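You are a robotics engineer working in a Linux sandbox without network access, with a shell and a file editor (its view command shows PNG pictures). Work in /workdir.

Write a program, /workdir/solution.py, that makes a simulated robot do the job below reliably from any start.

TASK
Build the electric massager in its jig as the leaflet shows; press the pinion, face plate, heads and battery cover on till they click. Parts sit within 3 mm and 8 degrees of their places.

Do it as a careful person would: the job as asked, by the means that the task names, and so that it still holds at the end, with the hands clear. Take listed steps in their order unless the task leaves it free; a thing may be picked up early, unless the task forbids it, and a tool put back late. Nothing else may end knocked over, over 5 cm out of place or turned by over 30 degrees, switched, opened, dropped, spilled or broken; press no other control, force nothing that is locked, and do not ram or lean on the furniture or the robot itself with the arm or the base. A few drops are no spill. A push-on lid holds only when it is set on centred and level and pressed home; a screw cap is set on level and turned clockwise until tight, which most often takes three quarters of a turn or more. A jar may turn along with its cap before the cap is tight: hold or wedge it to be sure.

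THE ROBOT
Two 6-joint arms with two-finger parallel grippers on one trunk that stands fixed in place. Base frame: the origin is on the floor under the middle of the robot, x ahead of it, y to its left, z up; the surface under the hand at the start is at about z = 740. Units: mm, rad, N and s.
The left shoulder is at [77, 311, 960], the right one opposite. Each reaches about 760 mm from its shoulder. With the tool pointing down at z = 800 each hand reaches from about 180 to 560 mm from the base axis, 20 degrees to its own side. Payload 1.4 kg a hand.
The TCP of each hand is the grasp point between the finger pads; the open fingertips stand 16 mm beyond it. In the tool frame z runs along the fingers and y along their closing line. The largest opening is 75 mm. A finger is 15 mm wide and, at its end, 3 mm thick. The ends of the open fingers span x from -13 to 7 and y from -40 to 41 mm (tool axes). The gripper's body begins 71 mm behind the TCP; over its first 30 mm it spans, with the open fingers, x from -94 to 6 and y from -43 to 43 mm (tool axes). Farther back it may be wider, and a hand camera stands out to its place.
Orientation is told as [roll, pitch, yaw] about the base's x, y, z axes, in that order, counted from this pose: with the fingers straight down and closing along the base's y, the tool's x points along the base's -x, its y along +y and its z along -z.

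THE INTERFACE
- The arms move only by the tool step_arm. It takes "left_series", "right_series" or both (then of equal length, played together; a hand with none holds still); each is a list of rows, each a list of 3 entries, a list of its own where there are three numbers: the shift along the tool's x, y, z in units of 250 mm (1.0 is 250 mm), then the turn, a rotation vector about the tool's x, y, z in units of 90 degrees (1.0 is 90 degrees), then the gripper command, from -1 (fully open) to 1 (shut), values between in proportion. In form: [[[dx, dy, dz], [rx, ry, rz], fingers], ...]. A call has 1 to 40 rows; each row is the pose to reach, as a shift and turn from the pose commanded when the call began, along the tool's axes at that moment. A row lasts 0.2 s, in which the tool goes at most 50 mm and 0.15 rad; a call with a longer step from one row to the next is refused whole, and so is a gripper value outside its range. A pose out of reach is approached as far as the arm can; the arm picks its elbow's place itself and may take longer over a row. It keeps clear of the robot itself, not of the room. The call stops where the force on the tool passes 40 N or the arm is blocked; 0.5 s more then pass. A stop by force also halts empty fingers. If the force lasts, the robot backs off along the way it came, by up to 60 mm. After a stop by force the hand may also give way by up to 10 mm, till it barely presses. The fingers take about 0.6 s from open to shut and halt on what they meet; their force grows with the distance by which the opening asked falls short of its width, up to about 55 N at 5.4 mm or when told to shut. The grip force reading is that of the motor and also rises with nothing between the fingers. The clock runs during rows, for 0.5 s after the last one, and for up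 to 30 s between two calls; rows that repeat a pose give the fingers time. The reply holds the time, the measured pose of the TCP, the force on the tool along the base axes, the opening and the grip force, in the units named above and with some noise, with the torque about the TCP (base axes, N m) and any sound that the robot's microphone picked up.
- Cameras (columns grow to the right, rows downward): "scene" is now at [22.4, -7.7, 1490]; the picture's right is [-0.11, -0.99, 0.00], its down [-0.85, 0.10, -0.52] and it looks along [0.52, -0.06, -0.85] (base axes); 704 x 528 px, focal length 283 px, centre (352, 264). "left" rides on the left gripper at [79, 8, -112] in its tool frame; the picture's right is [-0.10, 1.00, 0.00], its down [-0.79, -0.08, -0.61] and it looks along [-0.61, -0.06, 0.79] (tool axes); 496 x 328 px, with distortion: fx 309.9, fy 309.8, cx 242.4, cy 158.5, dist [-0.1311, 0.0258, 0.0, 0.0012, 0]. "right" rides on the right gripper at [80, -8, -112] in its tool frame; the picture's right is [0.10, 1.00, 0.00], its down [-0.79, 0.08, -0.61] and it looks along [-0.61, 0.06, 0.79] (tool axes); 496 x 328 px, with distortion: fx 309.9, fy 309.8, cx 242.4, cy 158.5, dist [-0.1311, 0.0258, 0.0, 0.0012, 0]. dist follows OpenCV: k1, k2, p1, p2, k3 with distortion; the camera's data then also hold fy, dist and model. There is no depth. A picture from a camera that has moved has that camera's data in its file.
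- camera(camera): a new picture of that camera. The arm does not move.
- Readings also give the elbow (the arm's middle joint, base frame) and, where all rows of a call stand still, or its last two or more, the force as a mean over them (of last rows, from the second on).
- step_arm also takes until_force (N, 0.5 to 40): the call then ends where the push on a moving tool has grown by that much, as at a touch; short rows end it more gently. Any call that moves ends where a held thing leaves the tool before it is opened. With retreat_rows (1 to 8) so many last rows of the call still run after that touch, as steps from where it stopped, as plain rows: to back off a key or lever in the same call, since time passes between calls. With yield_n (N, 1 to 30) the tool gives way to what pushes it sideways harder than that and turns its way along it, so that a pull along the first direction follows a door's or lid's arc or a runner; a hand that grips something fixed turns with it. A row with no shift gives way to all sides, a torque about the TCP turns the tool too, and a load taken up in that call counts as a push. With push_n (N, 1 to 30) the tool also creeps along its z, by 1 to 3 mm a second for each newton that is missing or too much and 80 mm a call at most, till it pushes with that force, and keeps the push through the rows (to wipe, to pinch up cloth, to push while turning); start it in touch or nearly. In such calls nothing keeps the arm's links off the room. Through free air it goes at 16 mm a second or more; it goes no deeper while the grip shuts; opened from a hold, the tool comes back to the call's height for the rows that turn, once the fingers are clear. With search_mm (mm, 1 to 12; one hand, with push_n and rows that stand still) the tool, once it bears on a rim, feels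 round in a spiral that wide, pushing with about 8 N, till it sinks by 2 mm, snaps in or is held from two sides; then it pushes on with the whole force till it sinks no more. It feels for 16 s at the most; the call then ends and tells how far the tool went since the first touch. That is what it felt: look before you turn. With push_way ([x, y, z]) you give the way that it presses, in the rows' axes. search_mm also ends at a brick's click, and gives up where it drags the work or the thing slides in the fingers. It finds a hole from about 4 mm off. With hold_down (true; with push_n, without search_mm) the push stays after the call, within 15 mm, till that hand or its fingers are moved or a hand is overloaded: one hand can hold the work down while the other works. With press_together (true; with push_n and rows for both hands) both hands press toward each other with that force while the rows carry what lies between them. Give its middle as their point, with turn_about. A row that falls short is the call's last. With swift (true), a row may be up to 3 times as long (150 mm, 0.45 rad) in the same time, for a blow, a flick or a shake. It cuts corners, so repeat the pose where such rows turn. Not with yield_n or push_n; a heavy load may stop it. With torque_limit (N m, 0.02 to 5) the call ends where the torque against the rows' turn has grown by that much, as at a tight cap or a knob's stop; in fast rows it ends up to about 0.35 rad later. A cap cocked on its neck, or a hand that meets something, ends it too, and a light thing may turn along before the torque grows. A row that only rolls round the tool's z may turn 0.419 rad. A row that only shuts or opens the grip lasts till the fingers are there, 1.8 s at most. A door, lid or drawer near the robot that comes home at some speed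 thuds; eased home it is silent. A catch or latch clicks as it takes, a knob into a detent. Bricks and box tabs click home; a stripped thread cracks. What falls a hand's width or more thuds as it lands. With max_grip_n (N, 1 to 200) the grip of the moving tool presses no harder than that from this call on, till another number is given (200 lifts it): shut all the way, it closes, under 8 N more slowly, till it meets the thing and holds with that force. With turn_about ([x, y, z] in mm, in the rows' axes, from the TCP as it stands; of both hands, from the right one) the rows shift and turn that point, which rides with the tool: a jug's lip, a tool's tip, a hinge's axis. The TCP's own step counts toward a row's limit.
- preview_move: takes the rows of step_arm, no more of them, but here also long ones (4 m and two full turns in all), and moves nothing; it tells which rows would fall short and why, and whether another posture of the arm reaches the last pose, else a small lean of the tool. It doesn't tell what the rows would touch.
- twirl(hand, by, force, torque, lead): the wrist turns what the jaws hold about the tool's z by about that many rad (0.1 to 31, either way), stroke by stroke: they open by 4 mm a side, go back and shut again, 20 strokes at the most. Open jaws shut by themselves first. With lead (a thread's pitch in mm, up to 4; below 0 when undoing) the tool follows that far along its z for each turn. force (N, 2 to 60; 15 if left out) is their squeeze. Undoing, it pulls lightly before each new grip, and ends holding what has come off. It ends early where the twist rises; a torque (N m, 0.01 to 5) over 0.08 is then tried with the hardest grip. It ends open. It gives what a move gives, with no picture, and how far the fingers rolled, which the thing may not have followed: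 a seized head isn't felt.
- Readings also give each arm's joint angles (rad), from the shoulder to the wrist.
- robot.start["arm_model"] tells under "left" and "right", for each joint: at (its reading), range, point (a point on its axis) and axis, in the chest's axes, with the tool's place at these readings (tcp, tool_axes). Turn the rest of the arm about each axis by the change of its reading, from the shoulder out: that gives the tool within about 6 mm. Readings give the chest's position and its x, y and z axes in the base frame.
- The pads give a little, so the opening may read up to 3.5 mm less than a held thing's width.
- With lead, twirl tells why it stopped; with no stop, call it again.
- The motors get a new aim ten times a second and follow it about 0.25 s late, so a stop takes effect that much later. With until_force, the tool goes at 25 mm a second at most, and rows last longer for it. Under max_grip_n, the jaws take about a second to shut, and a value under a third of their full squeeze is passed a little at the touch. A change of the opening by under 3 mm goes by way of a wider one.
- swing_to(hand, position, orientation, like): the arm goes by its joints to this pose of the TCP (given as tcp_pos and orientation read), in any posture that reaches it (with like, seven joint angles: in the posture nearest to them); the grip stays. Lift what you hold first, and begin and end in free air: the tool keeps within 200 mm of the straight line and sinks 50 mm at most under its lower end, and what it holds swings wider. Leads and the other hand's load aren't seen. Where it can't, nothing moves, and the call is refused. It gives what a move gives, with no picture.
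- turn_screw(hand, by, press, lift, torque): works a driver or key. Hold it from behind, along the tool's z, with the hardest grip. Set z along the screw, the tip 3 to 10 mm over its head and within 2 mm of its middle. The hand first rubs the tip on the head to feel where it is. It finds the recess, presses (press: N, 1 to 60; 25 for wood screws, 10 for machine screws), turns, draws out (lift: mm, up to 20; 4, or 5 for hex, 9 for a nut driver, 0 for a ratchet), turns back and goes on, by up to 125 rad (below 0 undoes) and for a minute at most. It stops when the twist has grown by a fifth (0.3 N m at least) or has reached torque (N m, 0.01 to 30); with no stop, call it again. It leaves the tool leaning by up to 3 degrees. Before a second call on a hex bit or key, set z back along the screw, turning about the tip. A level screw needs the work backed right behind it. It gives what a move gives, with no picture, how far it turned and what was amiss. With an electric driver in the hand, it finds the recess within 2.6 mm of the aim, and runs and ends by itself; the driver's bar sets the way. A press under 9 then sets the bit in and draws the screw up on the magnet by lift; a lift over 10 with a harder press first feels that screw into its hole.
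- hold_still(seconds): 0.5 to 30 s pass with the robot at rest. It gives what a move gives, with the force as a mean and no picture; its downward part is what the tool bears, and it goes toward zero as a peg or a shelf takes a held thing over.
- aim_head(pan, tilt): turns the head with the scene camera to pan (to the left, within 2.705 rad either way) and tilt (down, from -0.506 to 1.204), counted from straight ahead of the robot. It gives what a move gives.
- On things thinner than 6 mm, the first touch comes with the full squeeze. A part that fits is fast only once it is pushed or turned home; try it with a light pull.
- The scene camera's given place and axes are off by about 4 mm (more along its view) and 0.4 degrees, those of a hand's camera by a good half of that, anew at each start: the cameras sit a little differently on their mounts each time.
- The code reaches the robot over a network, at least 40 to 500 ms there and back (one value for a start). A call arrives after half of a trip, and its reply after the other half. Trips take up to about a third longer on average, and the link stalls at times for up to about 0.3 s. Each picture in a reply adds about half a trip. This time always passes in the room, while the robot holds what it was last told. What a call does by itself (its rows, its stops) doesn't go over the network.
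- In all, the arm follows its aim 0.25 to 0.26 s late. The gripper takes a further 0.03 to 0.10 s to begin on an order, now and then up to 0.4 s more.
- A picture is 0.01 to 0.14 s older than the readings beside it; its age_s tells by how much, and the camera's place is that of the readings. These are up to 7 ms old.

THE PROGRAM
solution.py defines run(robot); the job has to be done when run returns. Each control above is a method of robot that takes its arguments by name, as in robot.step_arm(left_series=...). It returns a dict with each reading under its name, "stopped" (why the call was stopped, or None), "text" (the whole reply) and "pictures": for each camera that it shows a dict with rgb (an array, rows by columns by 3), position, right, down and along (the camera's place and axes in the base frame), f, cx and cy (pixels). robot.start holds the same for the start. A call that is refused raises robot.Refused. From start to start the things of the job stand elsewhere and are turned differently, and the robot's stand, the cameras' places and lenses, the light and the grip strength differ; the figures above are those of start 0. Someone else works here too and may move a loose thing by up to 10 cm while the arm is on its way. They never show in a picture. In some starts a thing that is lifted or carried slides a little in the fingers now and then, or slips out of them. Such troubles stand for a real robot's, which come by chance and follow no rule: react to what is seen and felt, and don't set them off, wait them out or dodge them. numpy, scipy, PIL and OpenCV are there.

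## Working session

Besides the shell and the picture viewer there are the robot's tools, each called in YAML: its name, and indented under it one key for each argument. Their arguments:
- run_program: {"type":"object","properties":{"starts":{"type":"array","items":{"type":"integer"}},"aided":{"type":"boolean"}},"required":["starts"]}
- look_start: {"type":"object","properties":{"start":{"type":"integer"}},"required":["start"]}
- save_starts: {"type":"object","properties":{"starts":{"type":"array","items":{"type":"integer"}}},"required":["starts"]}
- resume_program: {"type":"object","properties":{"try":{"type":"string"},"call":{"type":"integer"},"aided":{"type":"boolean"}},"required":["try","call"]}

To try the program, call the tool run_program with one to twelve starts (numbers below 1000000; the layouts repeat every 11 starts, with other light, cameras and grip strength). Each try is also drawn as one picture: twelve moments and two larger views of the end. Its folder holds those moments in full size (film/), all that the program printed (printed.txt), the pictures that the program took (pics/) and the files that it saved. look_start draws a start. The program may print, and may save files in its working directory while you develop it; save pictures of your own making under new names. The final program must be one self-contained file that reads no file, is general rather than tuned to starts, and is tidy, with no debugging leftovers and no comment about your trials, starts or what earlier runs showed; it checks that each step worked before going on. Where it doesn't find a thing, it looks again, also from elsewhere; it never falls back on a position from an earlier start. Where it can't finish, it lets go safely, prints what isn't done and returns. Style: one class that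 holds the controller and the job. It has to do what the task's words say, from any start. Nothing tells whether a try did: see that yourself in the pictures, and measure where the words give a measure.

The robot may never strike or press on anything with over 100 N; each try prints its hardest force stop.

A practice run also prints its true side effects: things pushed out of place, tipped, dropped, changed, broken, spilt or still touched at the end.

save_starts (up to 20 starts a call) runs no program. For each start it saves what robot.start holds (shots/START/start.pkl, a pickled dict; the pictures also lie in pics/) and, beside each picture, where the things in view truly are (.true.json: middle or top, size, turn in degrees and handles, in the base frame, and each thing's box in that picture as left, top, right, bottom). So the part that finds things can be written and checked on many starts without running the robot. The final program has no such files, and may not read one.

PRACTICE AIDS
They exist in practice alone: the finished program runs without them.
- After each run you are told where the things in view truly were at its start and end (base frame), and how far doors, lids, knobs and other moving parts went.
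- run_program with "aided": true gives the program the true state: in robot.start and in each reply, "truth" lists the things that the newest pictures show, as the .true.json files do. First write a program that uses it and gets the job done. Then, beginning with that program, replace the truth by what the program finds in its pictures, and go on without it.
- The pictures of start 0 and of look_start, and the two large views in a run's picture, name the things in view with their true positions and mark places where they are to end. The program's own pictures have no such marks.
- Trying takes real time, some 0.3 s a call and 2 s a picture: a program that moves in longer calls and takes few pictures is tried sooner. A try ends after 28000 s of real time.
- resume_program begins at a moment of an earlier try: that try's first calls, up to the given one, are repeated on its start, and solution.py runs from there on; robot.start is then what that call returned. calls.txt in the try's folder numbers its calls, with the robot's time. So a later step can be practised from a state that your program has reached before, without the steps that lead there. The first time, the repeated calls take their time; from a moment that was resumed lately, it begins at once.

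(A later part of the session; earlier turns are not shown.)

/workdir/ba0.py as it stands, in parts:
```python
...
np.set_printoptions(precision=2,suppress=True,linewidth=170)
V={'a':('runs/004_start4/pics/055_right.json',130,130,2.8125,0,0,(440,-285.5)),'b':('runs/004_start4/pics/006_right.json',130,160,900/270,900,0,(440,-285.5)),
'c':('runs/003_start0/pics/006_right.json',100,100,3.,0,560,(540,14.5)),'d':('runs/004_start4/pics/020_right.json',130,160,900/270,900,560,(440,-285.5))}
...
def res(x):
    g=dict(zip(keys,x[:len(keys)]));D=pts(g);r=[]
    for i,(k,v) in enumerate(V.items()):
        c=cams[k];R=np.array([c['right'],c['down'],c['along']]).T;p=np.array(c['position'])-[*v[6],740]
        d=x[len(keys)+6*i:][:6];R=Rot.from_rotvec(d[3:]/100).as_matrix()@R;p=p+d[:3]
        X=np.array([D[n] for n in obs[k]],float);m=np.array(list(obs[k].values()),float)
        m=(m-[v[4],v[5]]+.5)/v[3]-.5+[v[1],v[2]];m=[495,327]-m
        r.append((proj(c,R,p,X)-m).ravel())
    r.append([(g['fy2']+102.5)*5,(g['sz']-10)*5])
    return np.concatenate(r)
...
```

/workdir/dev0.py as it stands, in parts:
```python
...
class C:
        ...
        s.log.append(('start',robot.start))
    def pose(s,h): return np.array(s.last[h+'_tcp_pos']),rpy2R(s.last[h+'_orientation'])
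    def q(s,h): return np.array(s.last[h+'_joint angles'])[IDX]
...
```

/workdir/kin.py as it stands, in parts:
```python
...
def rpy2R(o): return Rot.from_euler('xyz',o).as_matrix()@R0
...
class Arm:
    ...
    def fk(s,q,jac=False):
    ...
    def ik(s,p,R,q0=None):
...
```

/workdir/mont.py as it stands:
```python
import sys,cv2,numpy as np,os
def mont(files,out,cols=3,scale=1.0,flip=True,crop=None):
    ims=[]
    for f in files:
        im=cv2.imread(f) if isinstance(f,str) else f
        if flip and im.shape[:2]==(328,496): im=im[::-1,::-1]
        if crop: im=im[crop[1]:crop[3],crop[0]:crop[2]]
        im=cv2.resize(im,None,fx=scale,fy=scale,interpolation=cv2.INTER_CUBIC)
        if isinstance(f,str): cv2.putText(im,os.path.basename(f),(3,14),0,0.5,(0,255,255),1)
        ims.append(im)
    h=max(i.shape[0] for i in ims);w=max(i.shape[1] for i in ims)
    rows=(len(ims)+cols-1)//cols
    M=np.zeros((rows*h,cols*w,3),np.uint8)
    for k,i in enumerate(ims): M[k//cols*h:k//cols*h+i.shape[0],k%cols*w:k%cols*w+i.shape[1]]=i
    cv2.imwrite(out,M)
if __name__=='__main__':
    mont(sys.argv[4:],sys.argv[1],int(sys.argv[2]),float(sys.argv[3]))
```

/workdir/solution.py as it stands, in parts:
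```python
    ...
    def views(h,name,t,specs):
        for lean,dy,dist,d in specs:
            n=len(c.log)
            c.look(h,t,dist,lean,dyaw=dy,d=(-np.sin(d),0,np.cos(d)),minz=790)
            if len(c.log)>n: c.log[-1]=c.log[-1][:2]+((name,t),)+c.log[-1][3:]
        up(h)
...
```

View /workdir/v/m.png

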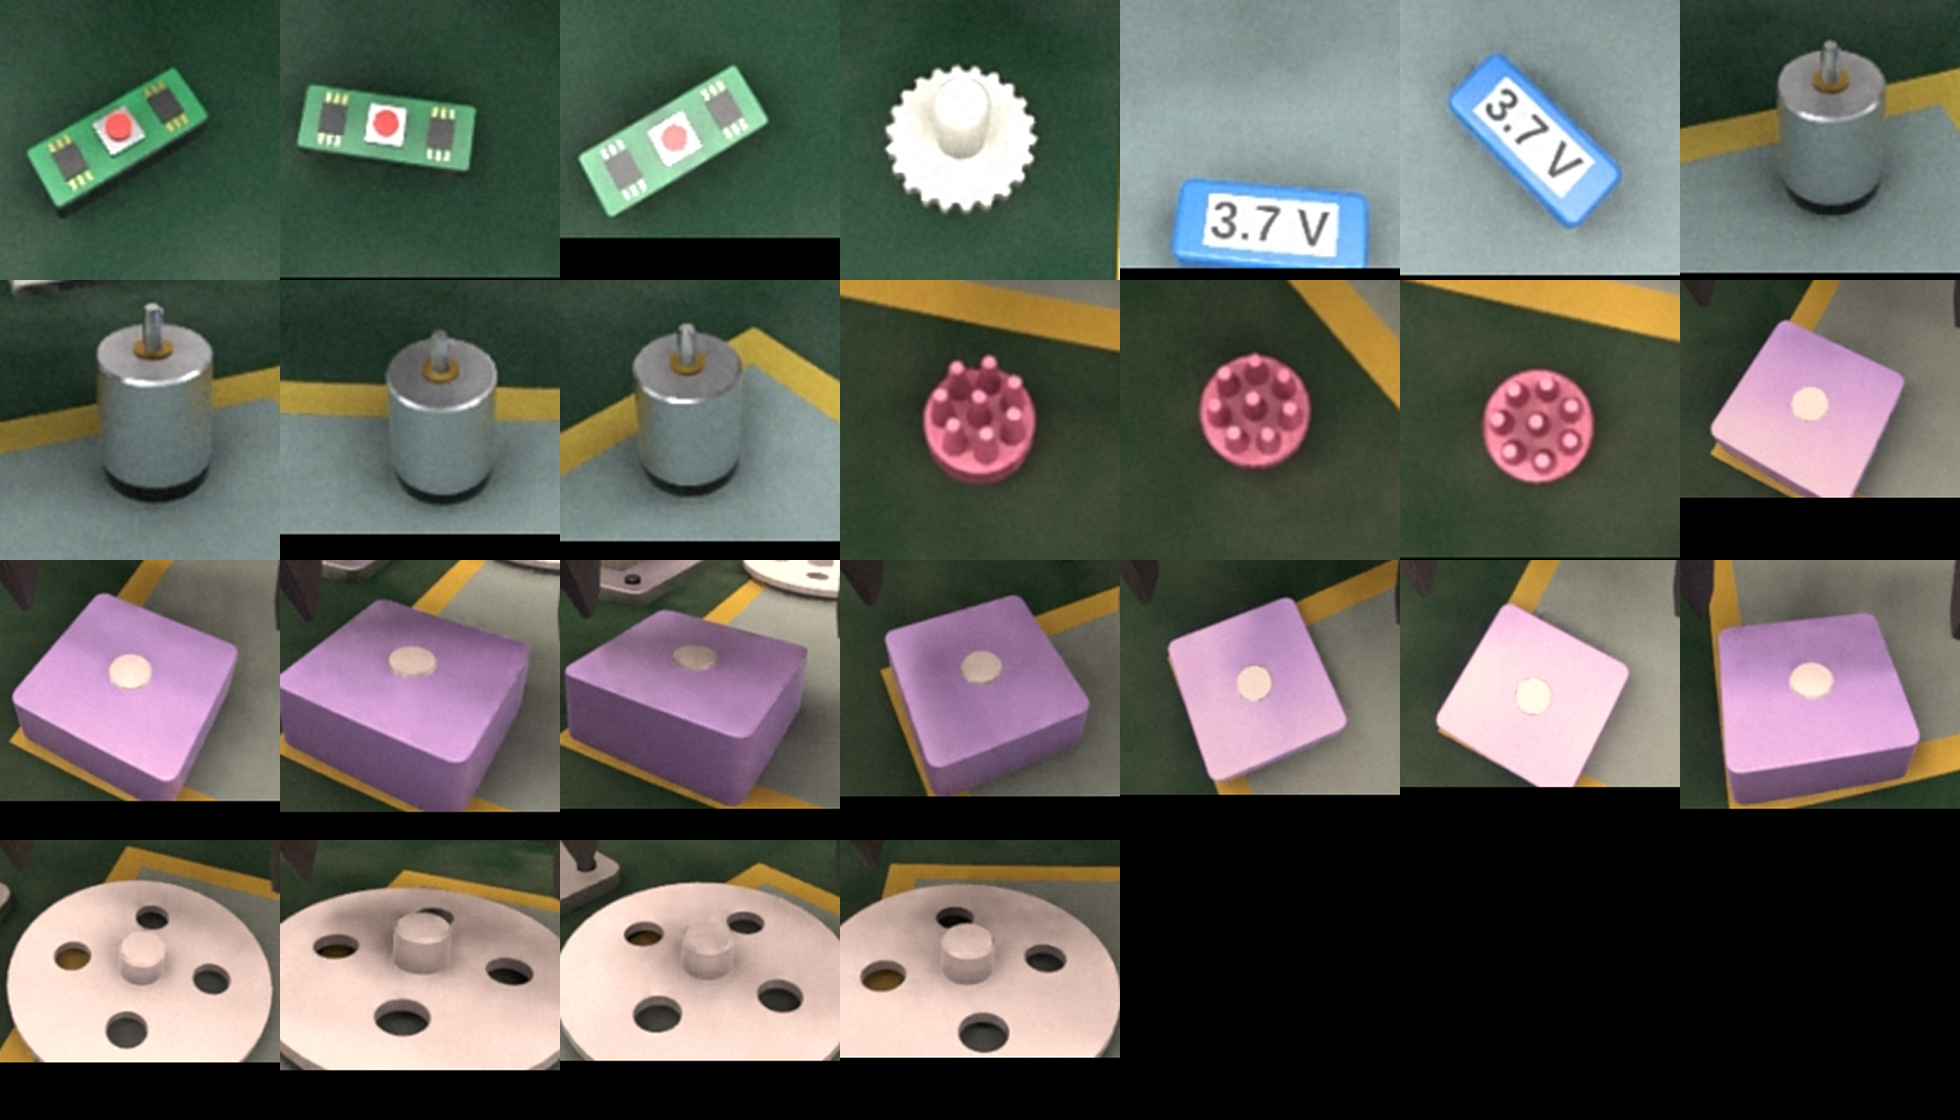

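View /workdir/v/o.png

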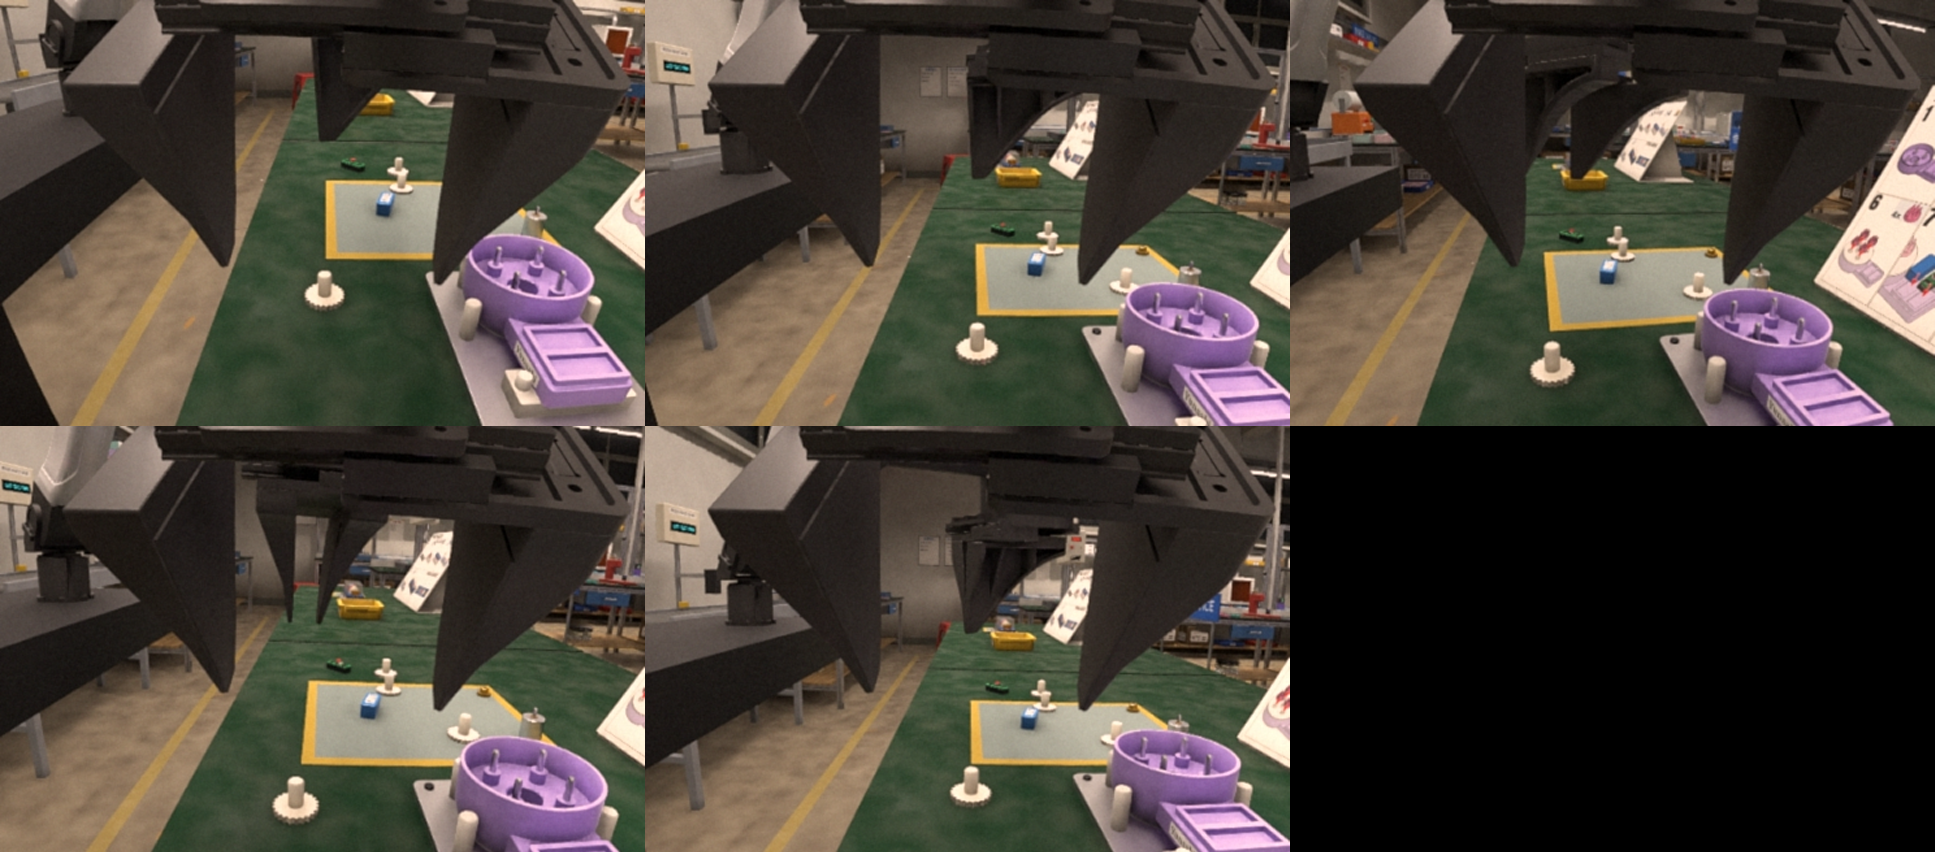

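```bash
cd /workdir; cat > geo.py <<'EOF'
import itertools
from types import SimpleNamespace as Record

import cv2
import numpy as np
from scipy.spatial.transform import Rotation

# ---------------------------------------------------------------- poses (4x4, mm)

X, Y, Z = np.eye(3)


def turn(vector):
    return cv2.Rodrigues(np.asarray(vector, float))[0]


def rotvec(matrix):
    return Rotation.from_matrix(matrix[:3, :3]).as_rotvec()


def pose(position=(0, 0, 0), rotation=np.eye(3)):
    result = np.eye(4)
    result[:3, :3], result[:3, 3] = rotation, position
    return result


def upright(position, yaw=0.0):
    return pose(position, turn(Z * yaw))


def inverse(frame):
    return pose(-frame[:3, :3].T @ frame[:3, 3], frame[:3, :3].T)


def carry(frame, points):
    return np.asarray(points, float) @ frame[:3, :3].T + frame[:3, 3]


def nudged(frame, step):
    """The frame shifted by step[:3] and turned about its own origin by step[3:]."""
    return pose(frame[:3, 3] + step[:3], turn(step[3:]) @ frame[:3, :3])


def difference(frame, other):
    """The step that takes other to frame."""
    return np.r_[frame[:3, 3] - other[:3, 3], rotvec(frame[:3, :3] @ other[:3, :3].T)]


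def raised(frame, height):
    return pose(Z * height) @ frame


def yaw_of(frame):
    return np.arctan2(frame[1, 0] - frame[0, 1], frame[0, 0] + frame[1, 1])


def tilt_of(frame):
    return np.arccos(np.clip(frame[2, 2], -1, 1))


def wrapped(angle, period=2 * np.pi):
    return (angle + period / 2) % period - period / 2


def unit(vectors):
    return vectors / np.maximum(np.linalg.norm(vectors, axis=-1, keepdims=True), 1e-9)


# ---------------------------------------------------------------- solids


def cylinder(radius, low, high, x=0.0, y=0.0, bore=0.0):
    return Record(planes=np.array([[0, 0, 1, -high], [0, 0, -1, low]], float),
                  radius=radius, bore=bore, centre=np.array([x, y], float))


def block(x0, x1, y0, y1, low, high):
    planes = [[1, 0, 0, -x1], [-1, 0, 0, x0], [0, 1, 0, -y1], [0, -1, 0, y0],
              [0, 0, 1, -high], [0, 0, -1, low]]
    return Record(planes=np.array(planes, float), radius=0.0)


def hull(points):
    from scipy.spatial import ConvexHull
    return Record(planes=np.unique(ConvexHull(points).equations.round(6), axis=0), radius=0.0)


def round_span(start, way, centre, radius):
    """Where the rays start + t * way enter and leave an endless upright cylinder."""
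    offset, flat = start[:, :2] - centre, way[:, :2]
    a = (flat ** 2).sum(1) + 1e-12
    b = (offset * flat).sum(1)
    root = np.sqrt(np.maximum(b * b - a * ((offset ** 2).sum(1) - radius ** 2), 0))
    return (-b - root) / a, (-b + root) / a


def hidden(points, eye, solids, grow):
    """Which points the solids, grown by that much, hide from the eye."""
    way = eye - points
    result = np.zeros(len(points), bool)
    for solid in solids:
        normals = solid.planes[:, :3].T
        rate = way @ normals + 1e-12
        cross = -(points @ normals + solid.planes[:, 3] - grow) / rate
        enter = np.where(rate < 0, cross, 0).max(1).clip(0)
        leave = np.where(rate > 0, cross, 1).min(1).clip(max=1)
        if solid.radius:
            first, last = round_span(points, way, solid.centre, solid.radius + grow)
            enter, leave = np.maximum(enter, first), np.minimum(leave, last)
            if solid.bore:
                first, last = round_span(points, way, solid.centre, solid.bore - grow)
                leave = np.where((first <= enter) & (last >= leave), enter, leave)
        result |= leave > enter + 1e-6
    return result


def clearance(points, solids):
    """About how far each point is from the nearest solid; below zero inside."""
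    result = np.full(points.shape[:-1], np.inf)
    for solid in solids:
        gap = (points @ solid.planes[:, :3].T + solid.planes[:, 3]).max(-1)
        if solid.radius:
            out = np.linalg.norm(points[..., :2] - solid.centre, axis=-1)
            gap = np.maximum(gap, out - solid.radius)
            if solid.bore:
                gap = np.maximum(gap, solid.bore - out)
        result = np.minimum(result, gap)
    return result


# ---------------------------------------------------------------- edges
# An edge sample is a row: point (3), direction along the edge (3), direction across it
# towards its outer side (3), and tone: 1 if the inner side is the brighter, -1 if it is
# the darker, 0 if either may be.


def samples(points, along, out, tone):
    points = np.asarray(points, float)
    return np.hstack([points, np.broadcast_to(along, points.shape),
                      np.broadcast_to(out, points.shape), np.full((len(points), 1), tone)])


def ring(radius, z, x=0.0, y=0.0, tone=0, spacing=2.0):
    count = max(12, int(2 * np.pi * radius / spacing) // 4 * 4)
    angle = (np.arange(count) + 0.5) * 2 * np.pi / count
    out = np.c_[np.cos(angle), np.sin(angle), 0 * angle]
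    return samples(out * radius + [x, y, z], np.cross(Z, out), out, tone)


def line(start, end, out, tone=0, spacing=2.0):
    start, end = np.array(start, float), np.array(end, float)
    count = max(1, round(np.linalg.norm(end - start) / spacing))
    share = (np.arange(count)[:, None] + 0.5) / count
    return samples(start + share * (end - start), unit(end - start), out, tone)


def rectangle(x0, x1, y0, y1, z, corner, tone=0, spacing=2.0):
    return np.vstack(
        [line((x, y0 + corner, z), (x, y1 - corner, z), out, tone, spacing) for x, out in ((x0, -X), (x1, X))]
        + [line((x0 + corner, y, z), (x1 - corner, y, z), out, tone, spacing) for y, out in ((y0, -Y), (y1, Y))])


def flanks(eye, radius, low, high, x=0.0, y=0.0, tone=0, spacing=1.5):
    """The two outlines of an upright cylinder as seen from the eye."""
    to_eye = np.array([eye[0] - x, eye[1] - y])
    spread = np.arccos(min(1.0, radius / max(np.linalg.norm(to_eye), 1e-6)))
    result = []
    for angle in np.arctan2(to_eye[1], to_eye[0]) + np.array([-spread, spread]):
        out = np.array([np.cos(angle), np.sin(angle), 0])
        foot = out * radius + [x, y, 0]
        result.append(line(foot + Z * low, foot + Z * high, out, tone, spacing))
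    return np.vstack(result)


# ---------------------------------------------------------------- pictures


def make_view(picture):
    """A picture with its lens and its camera's frame (x right, y down, z along the view)."""
    axes = np.array([picture["right"], picture["down"], picture["along"]]).T
    rgb = np.asarray(picture["rgb"], np.float32)
    return Record(rgb=rgb, smooth=cv2.GaussianBlur(rgb, (0, 0), 0.7), blockers=[],
                  frame=pose(picture["position"], Rotation.from_matrix(axes).as_matrix()),
                  focal=np.array([picture["f"], picture.get("fy", picture["f"])], float),
                  centre=np.array([picture["cx"], picture["cy"]], float) - 0.5,
                  lens=np.array(picture.get("dist", np.zeros(5)), float))


def project(view, points):
    """Pixels of points; those behind the camera or far out of its view land far outside."""
    local = (np.asarray(points, float) - view.frame[:3, 3]) @ view.frame[:3, :3]
    depth = np.maximum(local[..., 2], 1e-3)
    x, y = local[..., 0] / depth, local[..., 1] / depth
    k1, k2, p1, p2, k3 = view.lens
    r2 = np.minimum(x * x + y * y, 2.0)
    scale = 1 + r2 * (k1 + r2 * (k2 + r2 * k3))
    xy = np.clip(x * y, -2, 2)
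    bent = np.stack([x * scale + 2 * p1 * xy + p2 * (r2 + 2 * np.minimum(x * x, 2)),
                     y * scale + 2 * p2 * xy + p1 * (r2 + 2 * np.minimum(y * y, 2))], -1)
    return np.clip(bent * view.focal + view.centre, -1e4, 1e4)


def in_picture(view, pixels, margin=0.0):
    size = np.array(view.rgb.shape[1::-1]) - 1
    return ((pixels >= margin) & (pixels <= size - margin)).all(-1)


def colours_at(image, pixels):
    flat = pixels.reshape(-1, pixels.shape[-2], 2).astype(np.float32)
    found = cv2.remap(image, flat[..., 0], flat[..., 1], cv2.INTER_LINEAR, borderMode=cv2.BORDER_REPLICATE)
    return found.reshape(pixels.shape[:-1] + image.shape[2:])


def unblocked(view, points):
    """Which points are in the picture and behind none of the view's blockers."""
    free = in_picture(view, project(view, points), 3)
    for frame, solids, grow in view.blockers:
        back = inverse(frame)
        free[free] = ~hidden(carry(back, points[free]), carry(back, view.frame[:3, 3]), solids, grow)
    return free


def visible_edges(view, shape, frame):
    """A shape's edge samples and which of them the view shows."""
    eye = carry(inverse(frame), view.frame[:3, 3])
    edges = shape.edges(eye)
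    seen = ~hidden(edges[:, :3], eye, shape.solids, -0.35)
    seen[seen] = unblocked(view, carry(frame, edges[seen, :3]))
    return edges, seen


def edges_in_picture(view, edges, frame):
    """Pixel, direction along and outward direction of each edge sample."""
    points = carry(frame, edges[:, :3])
    pixels = project(view, points)
    along = unit(project(view, points + 0.1 * edges[:, 3:6] @ frame[:3, :3].T) - pixels)
    out = project(view, points + 0.1 * edges[:, 6:9] @ frame[:3, :3].T) - pixels
    across = along[:, ::-1] * [1, -1]
    return pixels, along, across * np.where((across * out).sum(1) < 0, -1, 1)[:, None]


STRIDE = 0.5


def edge_profiles(view, pixels, along, across, tone, reach):
    """How sharply the colour changes across each sample, every STRIDE px within the reach."""
    steps = np.arange(-round(reach / STRIDE) - 1, round(reach / STRIDE) + 2) * STRIDE
    track = pixels[:, None] + steps[None, :, None] * across[:, None]
    colour = sum(colours_at(view.smooth, track + side * along[:, None]) for side in (-1, 0, 1)) / 3
    slope = (colour[:, :-2] - colour[:, 2:]) / (2 * STRIDE)
    strength = np.sqrt((slope ** 2).mean(-1))
    return strength * np.where(slope.mean(-1) * tone[:, None] < 0, 0.15, 1.0)


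def nearest_edges(profiles, spread):
    """For each profile the offset (px) of its best edge, near ones preferred, and its weight."""
    middle = (profiles.shape[1] - 1) // 2
    inner = profiles[:, 1:-1]
    peak = (inner >= profiles[:, :-2]) & (inner > profiles[:, 2:])
    offsets = (np.arange(1, profiles.shape[1] - 1) - middle) * STRIDE
    merit = peak * np.sqrt(inner) * np.exp(-0.5 * (offsets / spread) ** 2)
    best = merit.argmax(1)
    rows = np.arange(len(best))
    before, top, after = (profiles[rows, best + k] for k in range(3))
    shift = 0.5 * (before - after) / np.minimum(before - 2 * top + after, -1e-6)
    weight = (merit[rows, best] > 0) * top ** 2 / (top ** 2 + 36.0)
    return offsets[best] + np.clip(shift, -1, 1) * STRIDE, weight


def edge_rates(view, edges, frame, across):
    """How far each sample moves across its edge (px) for a step of the frame."""
    points = carry(frame, edges[:, :3])
    pixels = project(view, points)
    push = np.stack([((project(view, points + 0.01 * axis) - pixels) * across).sum(1) for axis in np.eye(3)], 1) * 100
    return np.hstack([push, np.cross(points - frame[:3, 3], push)])


def fit(shape, views, frame, prior, trust, spreads=(2.5, 1.8, 1.2, 0.9, 0.7, 0.7)):
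    """Moves the frame till the shape's edges lie on those of the views.

    trust is the information matrix of the prior frame. Gives the frame, the share of the
    edges that were found, their number and the information that they hold.
    """
    shown = []
    for view in views:
        edges, seen = visible_edges(view, shape, frame)
        if seen.sum() >= 4:
            shown.append((view, edges[seen]))
    if not shown:
        return Record(frame=frame, match=0.0, count=0, information=np.zeros((6, 6)))
    for spread in spreads:
        rates, offsets, weights = [], [], []
        for view, edges in shown:
            pixels, along, across = edges_in_picture(view, edges, frame)
            offset, weight = nearest_edges(edge_profiles(view, pixels, along, across, edges[:, 9], 2 * spread + 1), spread)
            rates.append(edge_rates(view, edges, frame, across))
            offsets.append(offset)
            weights.append(weight)
        rates, offsets, weights = np.vstack(rates), np.concatenate(offsets), np.concatenate(weights)
        step, pull = np.zeros(6), trust @ difference(prior, frame)
        for _ in range(4):
            agree = weights / (1 + ((offsets - rates @ step) / (0.7 * spread)) ** 2) ** 2
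            information = rates.T @ (rates * agree[:, None])
            step = np.linalg.solve(information + trust, rates.T @ (agree * offsets) + pull)
        frame = nudged(frame, step)
    left = offsets - rates @ step
    return Record(frame=frame, match=float(np.mean(weights * np.exp(-0.5 * (left / 0.7) ** 2))),
                  count=len(left), information=information)


def best_shifts(view, shape, frame, reach, count):
    """The frames, shifted across the view by up to reach px, at which the edges match best."""
    edges, seen = visible_edges(view, shape, frame)
    if seen.sum() < 4:
        return []
    edges = edges[seen][::max(1, seen.sum() // 250)]
    pixels, along, across = edges_in_picture(view, edges, frame)
    steps = np.arange(-round(reach), round(reach) + 1.0)
    shifts = np.stack(np.meshgrid(steps, steps), -1)
    track = pixels[:, None] + shifts.reshape(1, -1, 2)
    slope = colours_at(view.smooth, track - 0.7 * across[:, None]) - colours_at(view.smooth, track + 0.7 * across[:, None])
    strength = (slope ** 2).mean(-1) * np.where(slope.mean(-1) * edges[:, 9:] < 0, 0.02, 1.0)
    score = np.sqrt(strength / (strength + 300.0)).mean(0).reshape(shifts.shape[:2]).astype(np.float32)
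    peaks = score >= cv2.dilate(score, np.ones((3, 3)))
    order = np.argsort(-score[peaks])[:count]
    depth = (carry(frame, edges[:, :3].mean(0)) - view.frame[:3, 3]) @ view.frame[:3, 2]
    return [(float(value), pose(view.frame[:3, :2] @ (shift / view.focal * depth)) @ frame)
            for value, shift in zip(score[peaks][order], shifts[peaks][order])]


def trust_of(*deviations):
    """An information matrix from three deviations in mm and three in degrees."""
    return np.diag(1 / (np.array(deviations, float) * np.repeat([1, np.pi / 180], 3)) ** 2)
EOF
cat > dbg.py <<'EOF'
from geo import *
import pickle
from mont import mont
np.set_printoptions(precision=2,suppress=True,linewidth=190)
def draw(view,items,scale=3,crop=True,size=None,pad=12):
    im=cv2.resize(view.rgb.astype(np.uint8)[...,::-1],None,fx=scale,fy=scale,interpolation=cv2.INTER_CUBIC)
    allp=[]
    for shape,frame in items:
        e,seen=visible_edges(view,shape,frame);e=e[seen]
        if not len(e): continue
        px,al,ac=edges_in_picture(view,e,frame)
        off,w=nearest_edges(edge_profiles(view,px,al,ac,e[:,9],3),1.0)
        for p,o,ww in zip(px,off,w):
            col=(0,255,0) if abs(o)<0.6 and ww>0.3 else (0,0,255) if ww>0.3 else (255,128,0)
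            cv2.circle(im,tuple(np.round(((p+.5)*scale-.5)*16).astype(int)),16,col,-1,cv2.LINE_AA,4)
        allp.append(px)
    if crop and allp:
        p=np.vstack(allp);a=np.maximum((p.min(0)-pad)*scale,0).astype(int);b=((p.max(0)+pad)*scale).astype(int)
        im=im[a[1]:b[1],a[0]:b[0]]
    if view.rgb.shape[0]==328: im=im[::-1,::-1]
    if size: 
        k=size/max(im.shape[:2]);im=cv2.resize(im,None,fx=k,fy=k,interpolation=cv2.INTER_AREA if k<1 else cv2.INTER_CUBIC)
    return np.ascontiguousarray(im)
def show6(d): return np.r_[d[:3],np.degrees(d[3:])]
def bundle(make,params,free,items,iters=6,spread=1.0,trust=None,verbose=True):
    """items: list of [view,frame]; refines the free parameters and all frames."""
    for it in range(iters):
        H=np.eye(len(free))*0.5;g=np.zeros(len(free));sh=make(params);ms=[]
        shp=[make({**params,k:params[k]+0.01}) for k in free]
        for item in items:
            v,fr=item
            tr=trust_of(30,30,30,10,10,10) if trust is None else trust
            r=fit(sh,[v],fr,fr,tr,(spread*1.3,spread,spread*.8));fr=item[1]=r.frame;ms.append(r.match)
            e,seen=visible_edges(v,sh,fr);eye=carry(inverse(fr),v.frame[:3,3])
            if seen.sum()<10: continue
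            px,al,ac=edges_in_picture(v,e[seen],fr)
            off,w=nearest_edges(edge_profiles(v,px,al,ac,e[seen,9],2*spread+1),spread)
            w=w/(1+(off/(.7*spread))**2)**2
            A=edge_rates(v,e[seen],fr,ac);cols=[]
            for s2 in shp:
                e2=s2.edges(eye)
                cols.append(((project(v,carry(fr,e2[seen,:3]))-px)*ac).sum(1)*100 if len(e2)==len(e) else 0*off)
            B=np.array(cols).T
            AA=A.T@(A*w[:,None])+tr;AB=A.T@(B*w[:,None])
            H+=B.T@(B*w[:,None])-AB.T@np.linalg.solve(AA,AB);g+=B.T@(w*off)-AB.T@np.linalg.solve(AA,A.T@(w*off))
        d=np.linalg.solve(H,g)*1.4
        for k,x in zip(free,d): params[k]+=float(x)
    if verbose: print('match',np.round(np.mean(ms),3),{k:(round(params[k],2),round(float(s),2)) for k,s in zip(free,np.sqrt(np.diag(np.linalg.inv(H))))})
    return params
EOF
cat > cal_jig.py <<'EOF'
from dbg import *
from kin import rpy2R
G=dict(sx=51,sy1=57,sy2=-113.8,sz=10,sr=3.7,p=18.4,pz=63,oz=37.5,orad=12.5,fx=25.1,fy1=-54,fy2=-102.5,fz=43,bx=21.7,by1=-57.9,by2=-77,wy1=-82.2,wy2=-99.5,t1x=31.7,t1y=44.6,t2x=48.6,t2y=23,tz=40.3,tr=5.8,ro=47,ri=44,rz=58,px=60,py1=66,py2=-123,plz=8,br=6,bz=46,hx=27,hy=-104,hz=38,pr=2)
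def make(g):
    sp=2.0
    posts=[(s*g['t1x'],g['t1y']) for s in(-1,1)]+[(s*g['t2x'],-g['t2y']) for s in(-1,1)]
    pins=[(a*g['p'],b*g['p']) for a in(-1,1) for b in(-1,1)]
    fixed=np.vstack([ring(g['ro'],g['rz'],tone=1),ring(g['ri'],g['rz'],tone=-1),ring(g['orad'],g['oz'],tone=-1),
        rectangle(-g['fx'],g['fx'],g['fy2'],g['fy1'],g['fz'],2.5,1),rectangle(-g['bx'],g['bx'],g['by2'],g['by1'],g['fz'],1.5,-1),rectangle(-g['bx'],g['bx'],g['wy2'],g['wy1'],g['fz'],1.5,-1),
        rectangle(-g['px'],g['px'],g['py2'],g['py1'],g['plz'],10,1,3)]
        +[ring(g['sr'],g['sz'],s*g['sx'],y,-1) for s in(-1,1) for y in(g['sy1'],g['sy2'])]
        +[ring(g['br'],g['bz'],x,y,1) for x,y in pins]+[ring(g['tr'],g['tz'],x,y,0) for x,y in posts]+[ring(g['pr'],g['pz'],x,y,0) for x,y in pins])
    def edges(eye): return np.vstack([fixed,flanks(eye,g['ro'],g['rz']-22,g['rz']-2)]+[flanks(eye,g['tr'],14,36,x,y,0,2) for x,y in posts])
    solids=[cylinder(g['ro'],15,g['rz'],bore=g['ri']),cylinder(g['ro'],15,g['oz']),cylinder(40,8,15),block(-g['hx'],g['hx'],g['hy'],-40,22,g['hz']),block(-g['fx'],g['fx'],g['fy2'],g['fy1'],30,g['fz']),block(-40,40,-100,-72,8,22)]+[cylinder(g['tr'],8,g['tz'],x,y) for x,y in posts]+[cylinder(g['br'],30,g['bz'],x,y) for x,y in pins]+[cylinder(g['pr'],30,g['pz'],x,y) for x,y in pins]
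    return Record(edges=edges,solids=solids)
def fingers(gap):
    return [hull([(x,s*(gap/2+t),z) for x,z,th in[(6,16,3),(-10,16,3),(6,-70,28),(-60,-70,28)] for t in(0,th)]) for s in(-1,1)]+[block(-94,6,-70,70,-120,-66)]
def toolpose(r,h): return pose(r[h+'_tcp_pos'],rpy2R(r[h+'_orientation']))
def load(run,hand,jig):
    log=pickle.load(open(run+'/log.pkl','rb'));out=[]
    for e in log:
        if e[0]=='pic' and e[1]==hand:
            v=make_view(e[3]);v.tool=toolpose(e[4],hand);v.blockers=[(v.tool,fingers(e[4][hand+'_finger_gap']),2.0)];v.tag=e[2];v.reading=e[4]
            out.append(v)
    return out
if __name__=='__main__':
    J=pose([440,-285.5,740]);vs=load('runs/004_start4','right',J);sh=make(G);items=[]
    for v in vs:
        # the read tool frame is off by a turn about the TCP
        best=None
        for yaw in(-.1,-.05):
          for tx in(0.02,.06):
            C=nudged(v.tool,np.array([0,0,0,tx,0,yaw]))@inverse(v.tool);f0=inverse(C)@J
            for sc,f in best_shifts(v,sh,f0,25,1):
                r=fit(sh,[v],f,f,trust_of(20,20,20,5,5,5),(4,3,2.5,2,1.5,1,.8))
                if best is None or r.match>best.match: best=r
        items.append([v,best.frame]);print(round(best.match,2),end=' ')
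    free=[k for k in G if k not in('ro','plz','hx','hy','hz')]
    bundle(make,G,free,items[:32],6,2.0);bundle(make,G,free,items[:32],6,1.0)
    pickle.dump((G,[f for v,f in items]),open('v/jig.pkl','wb'))
    mont([draw(items[i][0],[(make(G),items[i][1])],size=620) for i in(1,3,7,12,17,22)],'v/m.png',3)
EOF
time python3 cal_jig.py
```

```text
0.55 0.52 0.55 0.6 0.54 0.62 0.55 0.64 0.52 0.61 0.54 0.55 0.52 0.51 0.52 0.55 0.49 0.54 0.5 0.54 0.52 0.51 0.48 0.54 0.49 0.52 0.49 0.54 0.48 0.52 0.49 0.53 0.55 0.57 0.53 0.56 0.57 0.57 0.57 0.57 0.56 0.55 0.58 0.58 0.58 0.56 0.57 0.57 0.58 0.56 0.56 0.58 0.56 0.57 0.55 0.57 0.58 0.58 0.56 0.57 0.56 0.56 match 0.791 {'sx': (50.17, 0.06), 'sy1': (56.2, 0.1), 'sy2': (-112.27, 0.1), 'sz': (9.71, 0.14), 'sr': (4.31, 0.03), 'p': (18.05, 0.02), 'pz': (63.61, 0.12), 'oz': (37.44, 0.12), 'orad': (12.52, 0.03), 'fx': (25.07, 0.03), 'fy1': (-53.16, 0.04), 'fy2': (-101.29, 0.06), 'fz': (43.3, 0.1), 'bx': (21.66, 0.03), 'by1': (-56.47, 0.05), 'by2': (-75.78, 0.04), 'wy1': (-80.56, 0.05), 'wy2': (-97.82, 0.05), 't1x': (30.73, 0.05), 't1y': (44.04, 0.06), 't2x': (48.64, 0.04), 't2y': (22.69, 0.04), 'tz': (39.7, 0.13), 'tr': (5.89, 0.02), 'ri': (44.47, 0.02), 'rz': (60.41, 0.1), 'px': (61.98, 0.04), 'py1': (68.04, 0.08), 'py2': (-124.12, 0.09), 'br': (5.99, 0.02), 'bz': (47.62, 0.12), 'pr': (1.42, 0.02)}
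match 0.792 {'sx': (50.13, 0.06), 'sy1': (56.16, 0.1), 'sy2': (-112.21, 0.11), 'sz': (9.76, 0.15), 'sr': (4.29, 0.04), 'p': (18.04, 0.02), 'pz': (63.61, 0.13), 'oz': (37.44, 0.12), 'orad': (12.46, 0.03), 'fx': (25.02, 0.03), 'fy1': (-53.13, 0.04), 'fy2': (-101.21, 0.06), 'fz': (43.25, 0.1), 'bx': (21.65, 0.03), 'by1': (-56.45, 0.05), 'by2': (-75.75, 0.04), 'wy1': (-80.52, 0.05), 'wy2': (-97.78, 0.06), 't1x': (30.67, 0.05), 't1y': (43.94, 0.06), 't2x': (48.56, 0.04), 't2y': (22.63, 0.05), 'tz': (39.31, 0.15), 'tr': (5.99, 0.03), 'ri': (44.44, 0.02), 'rz': (60.4, 0.11), 'px': (61.94, 0.04), 'py1': (67.97, 0.08), 'py2': (-124.06, 0.1), 'br': (5.98, 0.02), 'bz': (47.61, 0.12), 'pr': (1.39, 0.02)}
real	1m13.377s
user	0m59.964s
sys	0m5.590s
```

View /workdir/v/m.png

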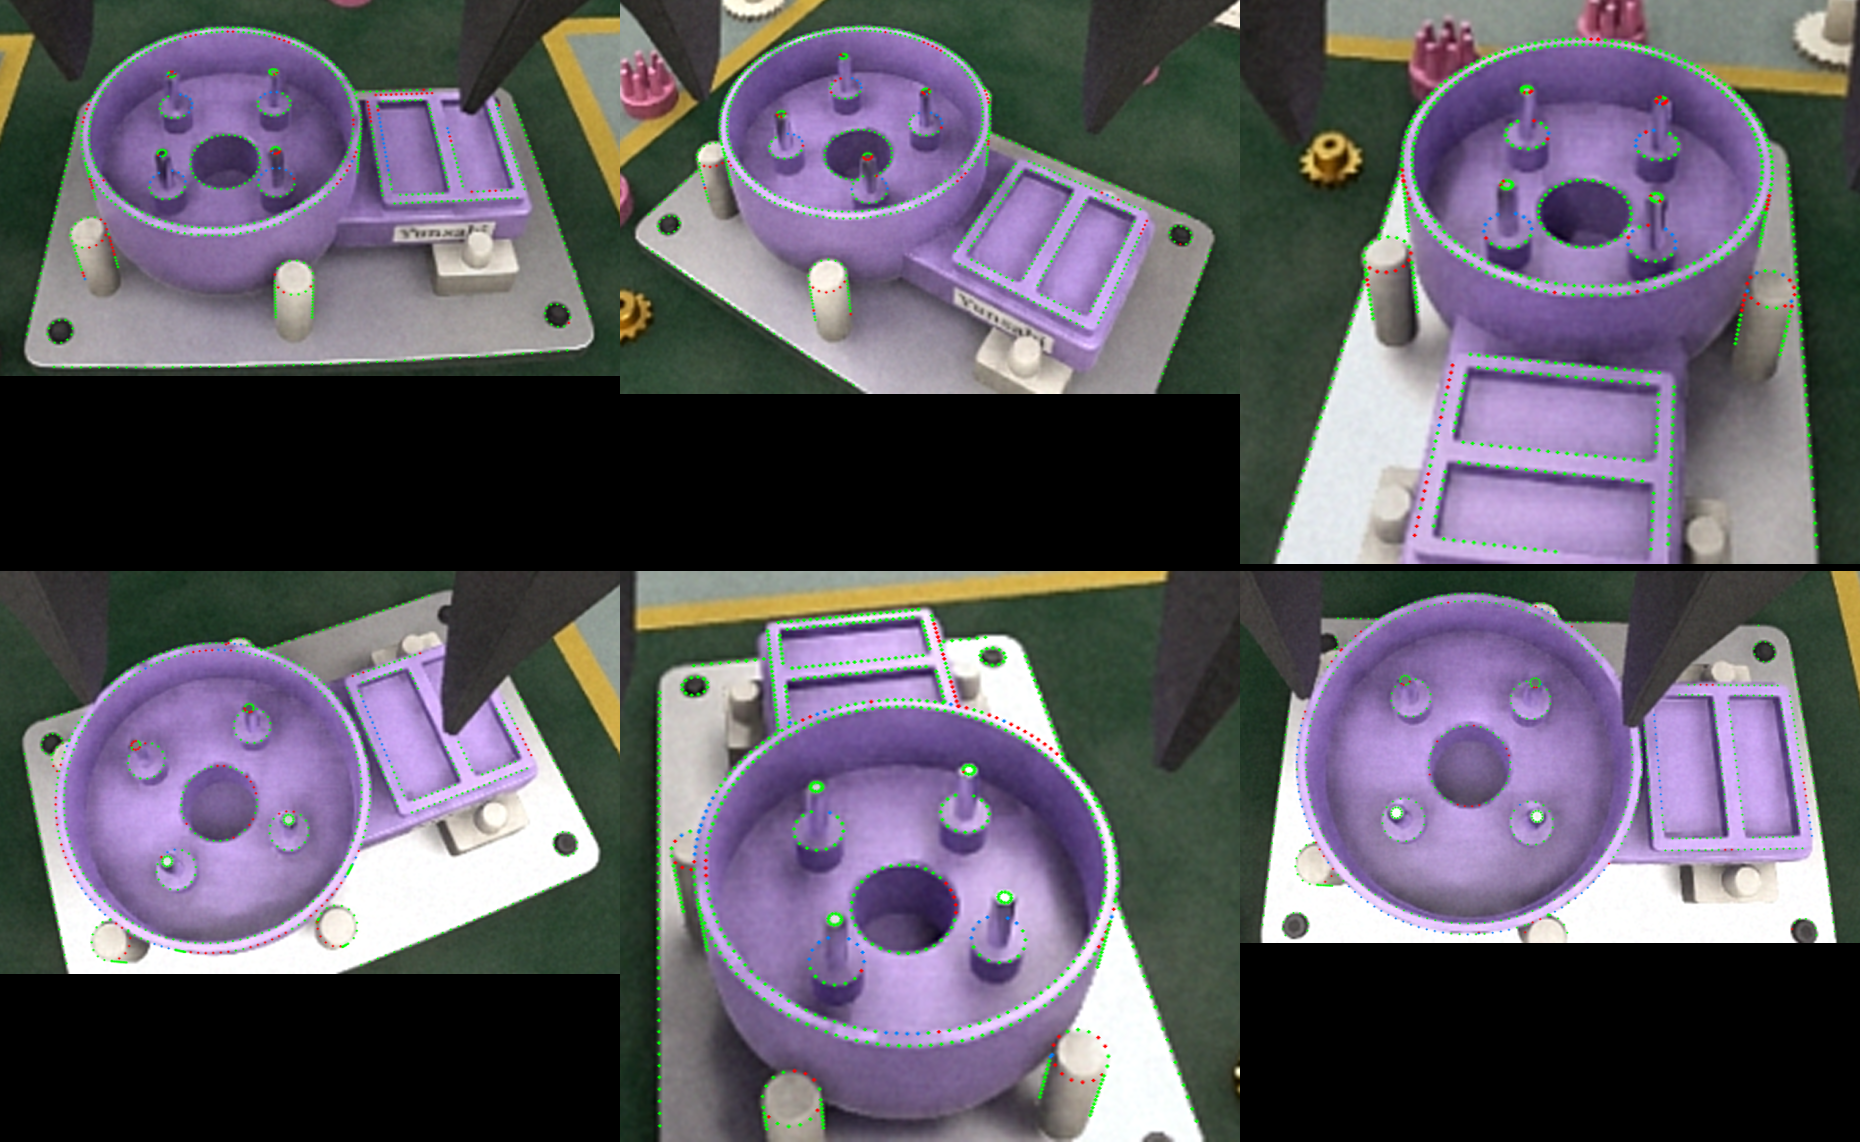

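```bash
cd /workdir; cat > an1.py <<'EOF'
from cal_jig import *
from kin import Arm
from scipy.optimize import least_squares
G,frames=pickle.load(open('v/jig.pkl','rb'))
J=pose([440,-286,739.6]);vs=load('runs/004_start4','right',J)
log=pickle.load(open('runs/004_start4/log.pkl','rb'));arm=Arm(log[0][1]['arm_model']['right'])
Q=[];T=[];Tr=[]
for i,(v,f) in enumerate(zip(vs,frames)):
    true=J@inverse(f)@v.tool
    q=np.array(v.reading['right_joint angles'])[[0,1,3,4,5,6]]
    q,_=arm.ik(v.tool[:3,3],v.tool[:3,:3],q)
    Q.append(q);T.append(true);Tr.append(v.tool)
    if i%3==0 or i>=32: print(v.tag,q,show6(difference(true,v.tool)))
print(inverse(vs[0].tool)@vs[0].frame)
def model(x,q):
    p,R,Jq,P=arm.fk(q,True)
    reach=[np.cross(p-P[k],[0,0,-1])@Jq[3:,k] for k in (1,2,3)]
    dq=x[:6]/100+np.r_[0,x[6:9]*reach/1e5,0,0]
    F=pose(*arm.fk(q+dq)[:2])
    return pose(x[9:12],turn(x[12:15]/100))@F@pose(x[15:18],turn(x[18:21]/100))
def res(x): return np.concatenate([show6(difference(t,model(x,q)))*[1,1,1,4,4,4] for q,t in zip(Q,T)]+[x*0.02])
s=least_squares(res,np.zeros(21));print(s.x)
r=s.fun[:-21].reshape(-1,6)/[1,1,1,4,4,4];print(r[:32].std(0),r[32:].std(0));print(r[:32:2])
EOF
python3 an1.py
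```

```text
 [-0.01  0.8   1.17  1.34  1.57  0.01] [ 3.18  1.85 -1.27  1.21 -0.3  -5.85]
 [-0.13  0.21  1.92  0.82  1.41 -0.69] [-2.1   2.31 -0.34  2.98  0.66 -5.09]
 [ 0.16  0.48  1.7   0.97  1.74 -1.51] [-6.86 -4.71 -3.14  2.09 -0.43 -5.78]
 [-0.17  0.28  1.82  0.91  1.35 -1.04] [-3.17  1.58 -0.64  2.78  0.9  -5.19]
 [-0.06  0.79  1.18  1.33  1.52  0.25] [ 5.02 -1.06 -0.62  1.25 -0.1  -6.06]
 [0.14 0.29 1.82 0.92 1.79 1.03] [ 4.36 -2.48 -0.82  2.82 -0.58 -5.36]
 [-0.17  0.62  1.48  1.13  1.43  1.04] [ 6.58 -3.62  1.1   1.75  0.39 -5.66]
 [0.1  0.21 1.91 0.83 1.73 0.7 ] [ 3.63 -0.83 -0.79  3.09 -0.35 -5.24]
 [ 0.28  0.66  1.63  0.95  1.81 -1.23] [-5.84 -4.38 -4.15  1.8  -0.79 -5.84]
 [-0.16  1.03  0.93  1.43  1.57 -0.  ] [ 4.45  0.41 -1.62  0.75 -0.36 -6.04]
 [0.03 1.03 0.94 1.43 1.56 0.01] [ 3.54 -0.2  -1.47  0.76 -0.18 -6.24]
('stair', 0, 0.04) [0.07 0.23 1.97 0.65 1.58 0.04] [ 0.41  2.07 -0.73  1.95  1.16 -5.15]
('stair', 0, 0.0) [0.04 0.23 1.97 0.65 1.58 0.04] [ 0.67  3.59 -0.56  2.1   1.17 -4.71]
('stair', 0, -0.04) [0.01 0.23 1.97 0.65 1.58 0.04] [ 0.87  2.68 -0.13  2.33  0.88 -4.7 ]
('stair', 0, 0) [0.04 0.23 1.97 0.65 1.58 0.04] [ 0.69  1.93 -0.55  1.98  1.14 -5.18]
('stair', 0, 0.0) [0.05 0.23 1.97 0.65 1.58 0.04] [ 0.93  2.49 -4.42  2.95  0.05 -4.21]
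('stair', 1, 0.04) [0.04 0.25 1.98 0.65 1.58 0.04] [ 1.21  2.55 -3.92  2.8  -0.09 -4.41]
('stair', 1, 0.0) [0.04 0.23 1.98 0.65 1.58 0.04] [ 0.86  2.31 -4.6   2.97 -0.04 -4.35]
('stair', 1, -0.04) [0.04 0.2  1.97 0.65 1.58 0.04] [ 0.49  3.86 -0.81  2.08  0.97 -4.8 ]
('stair', 1, 0) [0.04 0.21 1.98 0.64 1.58 0.04] [ 0.42  3.35 -0.52  2.1   0.85 -4.86]
('stair', 1, 0.0) [0.04 0.23 1.98 0.65 1.58 0.04] [ 0.71  3.25 -0.72  2.11  1.18 -4.79]
('stair', 2, 0.04) [0.05 0.23 2.   0.65 1.58 0.04] [ 1.38  1.13 -4.33  2.83 -0.09 -4.47]
('stair', 2, 0.0) [0.05 0.23 1.98 0.65 1.59 0.04] [ 0.99  1.71 -4.45  2.99 -0.07 -4.45]
('stair', 2, -0.04) [0.04 0.23 1.95 0.65 1.58 0.04] [-0.21  3.6  -0.91  2.16  1.   -4.8 ]
('stair', 2, 0) [0.04 0.23 1.97 0.65 1.58 0.04] [ 0.45  3.4  -0.75  2.16  1.01 -4.78]
('stair', 2, 0.0) [0.04 0.22 1.98 0.65 1.58 0.04] [ 0.98  1.53 -4.33  2.99 -0.17 -4.31]
('stair', 3, 0.04) [0.04 0.22 1.98 0.68 1.58 0.04] [ 1.38  1.1  -4.58  2.83 -0.06 -4.49]
('stair', 3, 0.0) [0.04 0.22 1.98 0.65 1.58 0.04] [ 1.21  0.99 -4.43  2.98 -0.12 -4.41]
('stair', 3, -0.04) [0.04 0.23 1.98 0.62 1.58 0.04] [ 0.39  2.85 -0.33  2.29  1.07 -4.65]
('stair', 3, 0) [0.04 0.22 1.98 0.64 1.58 0.04] [ 0.64  2.27 -0.57  2.16  1.03 -4.93]
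('stair', 3, 0.0) [0.04 0.22 1.98 0.65 1.58 0.04] [ 1.01  1.61 -4.46  2.99 -0.12 -4.39]
('stair', 4, 0.04) [0.04 0.22 1.98 0.65 1.61 0.04] [ 0.16  3.9  -1.07  2.17  0.5  -4.94]
('stair', 4, 0.0) [0.04 0.23 1.98 0.65 1.59 0.04] [ 0.33  3.19 -0.6   2.02  0.86 -4.9 ]
('stair', 4, -0.04) [0.04 0.22 1.98 0.65 1.55 0.04] [ 0.94  1.26 -4.24  2.84  0.13 -4.53]
('stair', 4, 0) [0.04 0.22 1.98 0.65 1.58 0.04] [ 1.01  1.61 -4.42  3.   -0.13 -4.36]
('stair', 4, 0.0) [0.04 0.22 1.98 0.65 1.59 0.04] [ 1.15  1.29 -4.41  2.93 -0.06 -4.47]
('stair', 5, 0.04) [0.04 0.22 1.98 0.65 1.59 0.07] [ 1.35  1.   -4.08  2.85 -0.09 -4.47]
('stair', 5, 0.0) [0.04 0.22 1.98 0.65 1.59 0.05] [ 1.38  0.99 -4.34  2.95 -0.1  -4.63]
('stair', 5, -0.04) [0.04 0.22 1.98 0.65 1.59 0.01] [ 0.22  2.39 -0.28  1.95  1.   -5.2 ]
('stair', 5, 0) [0.04 0.22 1.98 0.65 1.59 0.03] [ 1.03  0.88 -4.49  2.95 -0.18 -4.28]
('stair', 5, 0.0) [0.04 0.22 1.98 0.65 1.58 0.05] [ 1.    1.48 -4.52  2.91 -0.15 -4.47]
[[   0.1    -0.79   -0.61   80.79]
 [   1.      0.08    0.06   -7.63]
 [   0.     -0.61    0.79 -112.34]
 [   0.      0.      0.      1.  ]]
[ -5.01  -0.66   1.29   1.92  -3.96   4.12  -0.58  -5.6   13.63   4.37  -8.14 -10.24  -0.7   -0.87   2.34  -1.02   3.28   0.42   0.23   0.11   2.84]
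[0.53 0.74 0.68 0.19 0.23 0.13] [0.33 0.99 1.87 0.41 0.57 0.27]
[[ 0.18  0.74  0.3   0.14 -0.04 -0.04]
 [ 0.07 -0.58  0.41  0.27 -0.11 -0.34]
 [ 0.15 -0.23  0.52  0.37 -0.17 -0.32]
 [-0.64 -0.44  1.27  0.29 -0.11 -0.32]
 [ 0.04 -0.29  0.78  0.33 -0.07 -0.24]
 [ 0.35 -0.73  0.7   0.23  0.01 -0.28]
 [ 0.2  -1.52  0.08  0.1  -0.01 -0.27]
 [ 0.29  0.15  0.06 -0.   -0.05  0.07]
 [-0.45 -0.2   0.38  0.05 -0.04  0.  ]
 [-0.65 -0.24  0.19  0.05  0.11 -0.04]
 [ 0.37  0.06 -0.29  0.05 -0.04 -0.03]
 [-0.72  1.13 -0.04 -0.05  0.02  0.  ]
 [-0.93  0.11  0.89  0.32 -0.25 -0.25]
 [-0.67  1.13 -0.26 -0.04  0.05  0.08]
 [-1.18  0.47 -0.28  0.04  0.17  0.08]
 [-0.54 -0.52  0.04  0.06  0.08 -0.32]]
```

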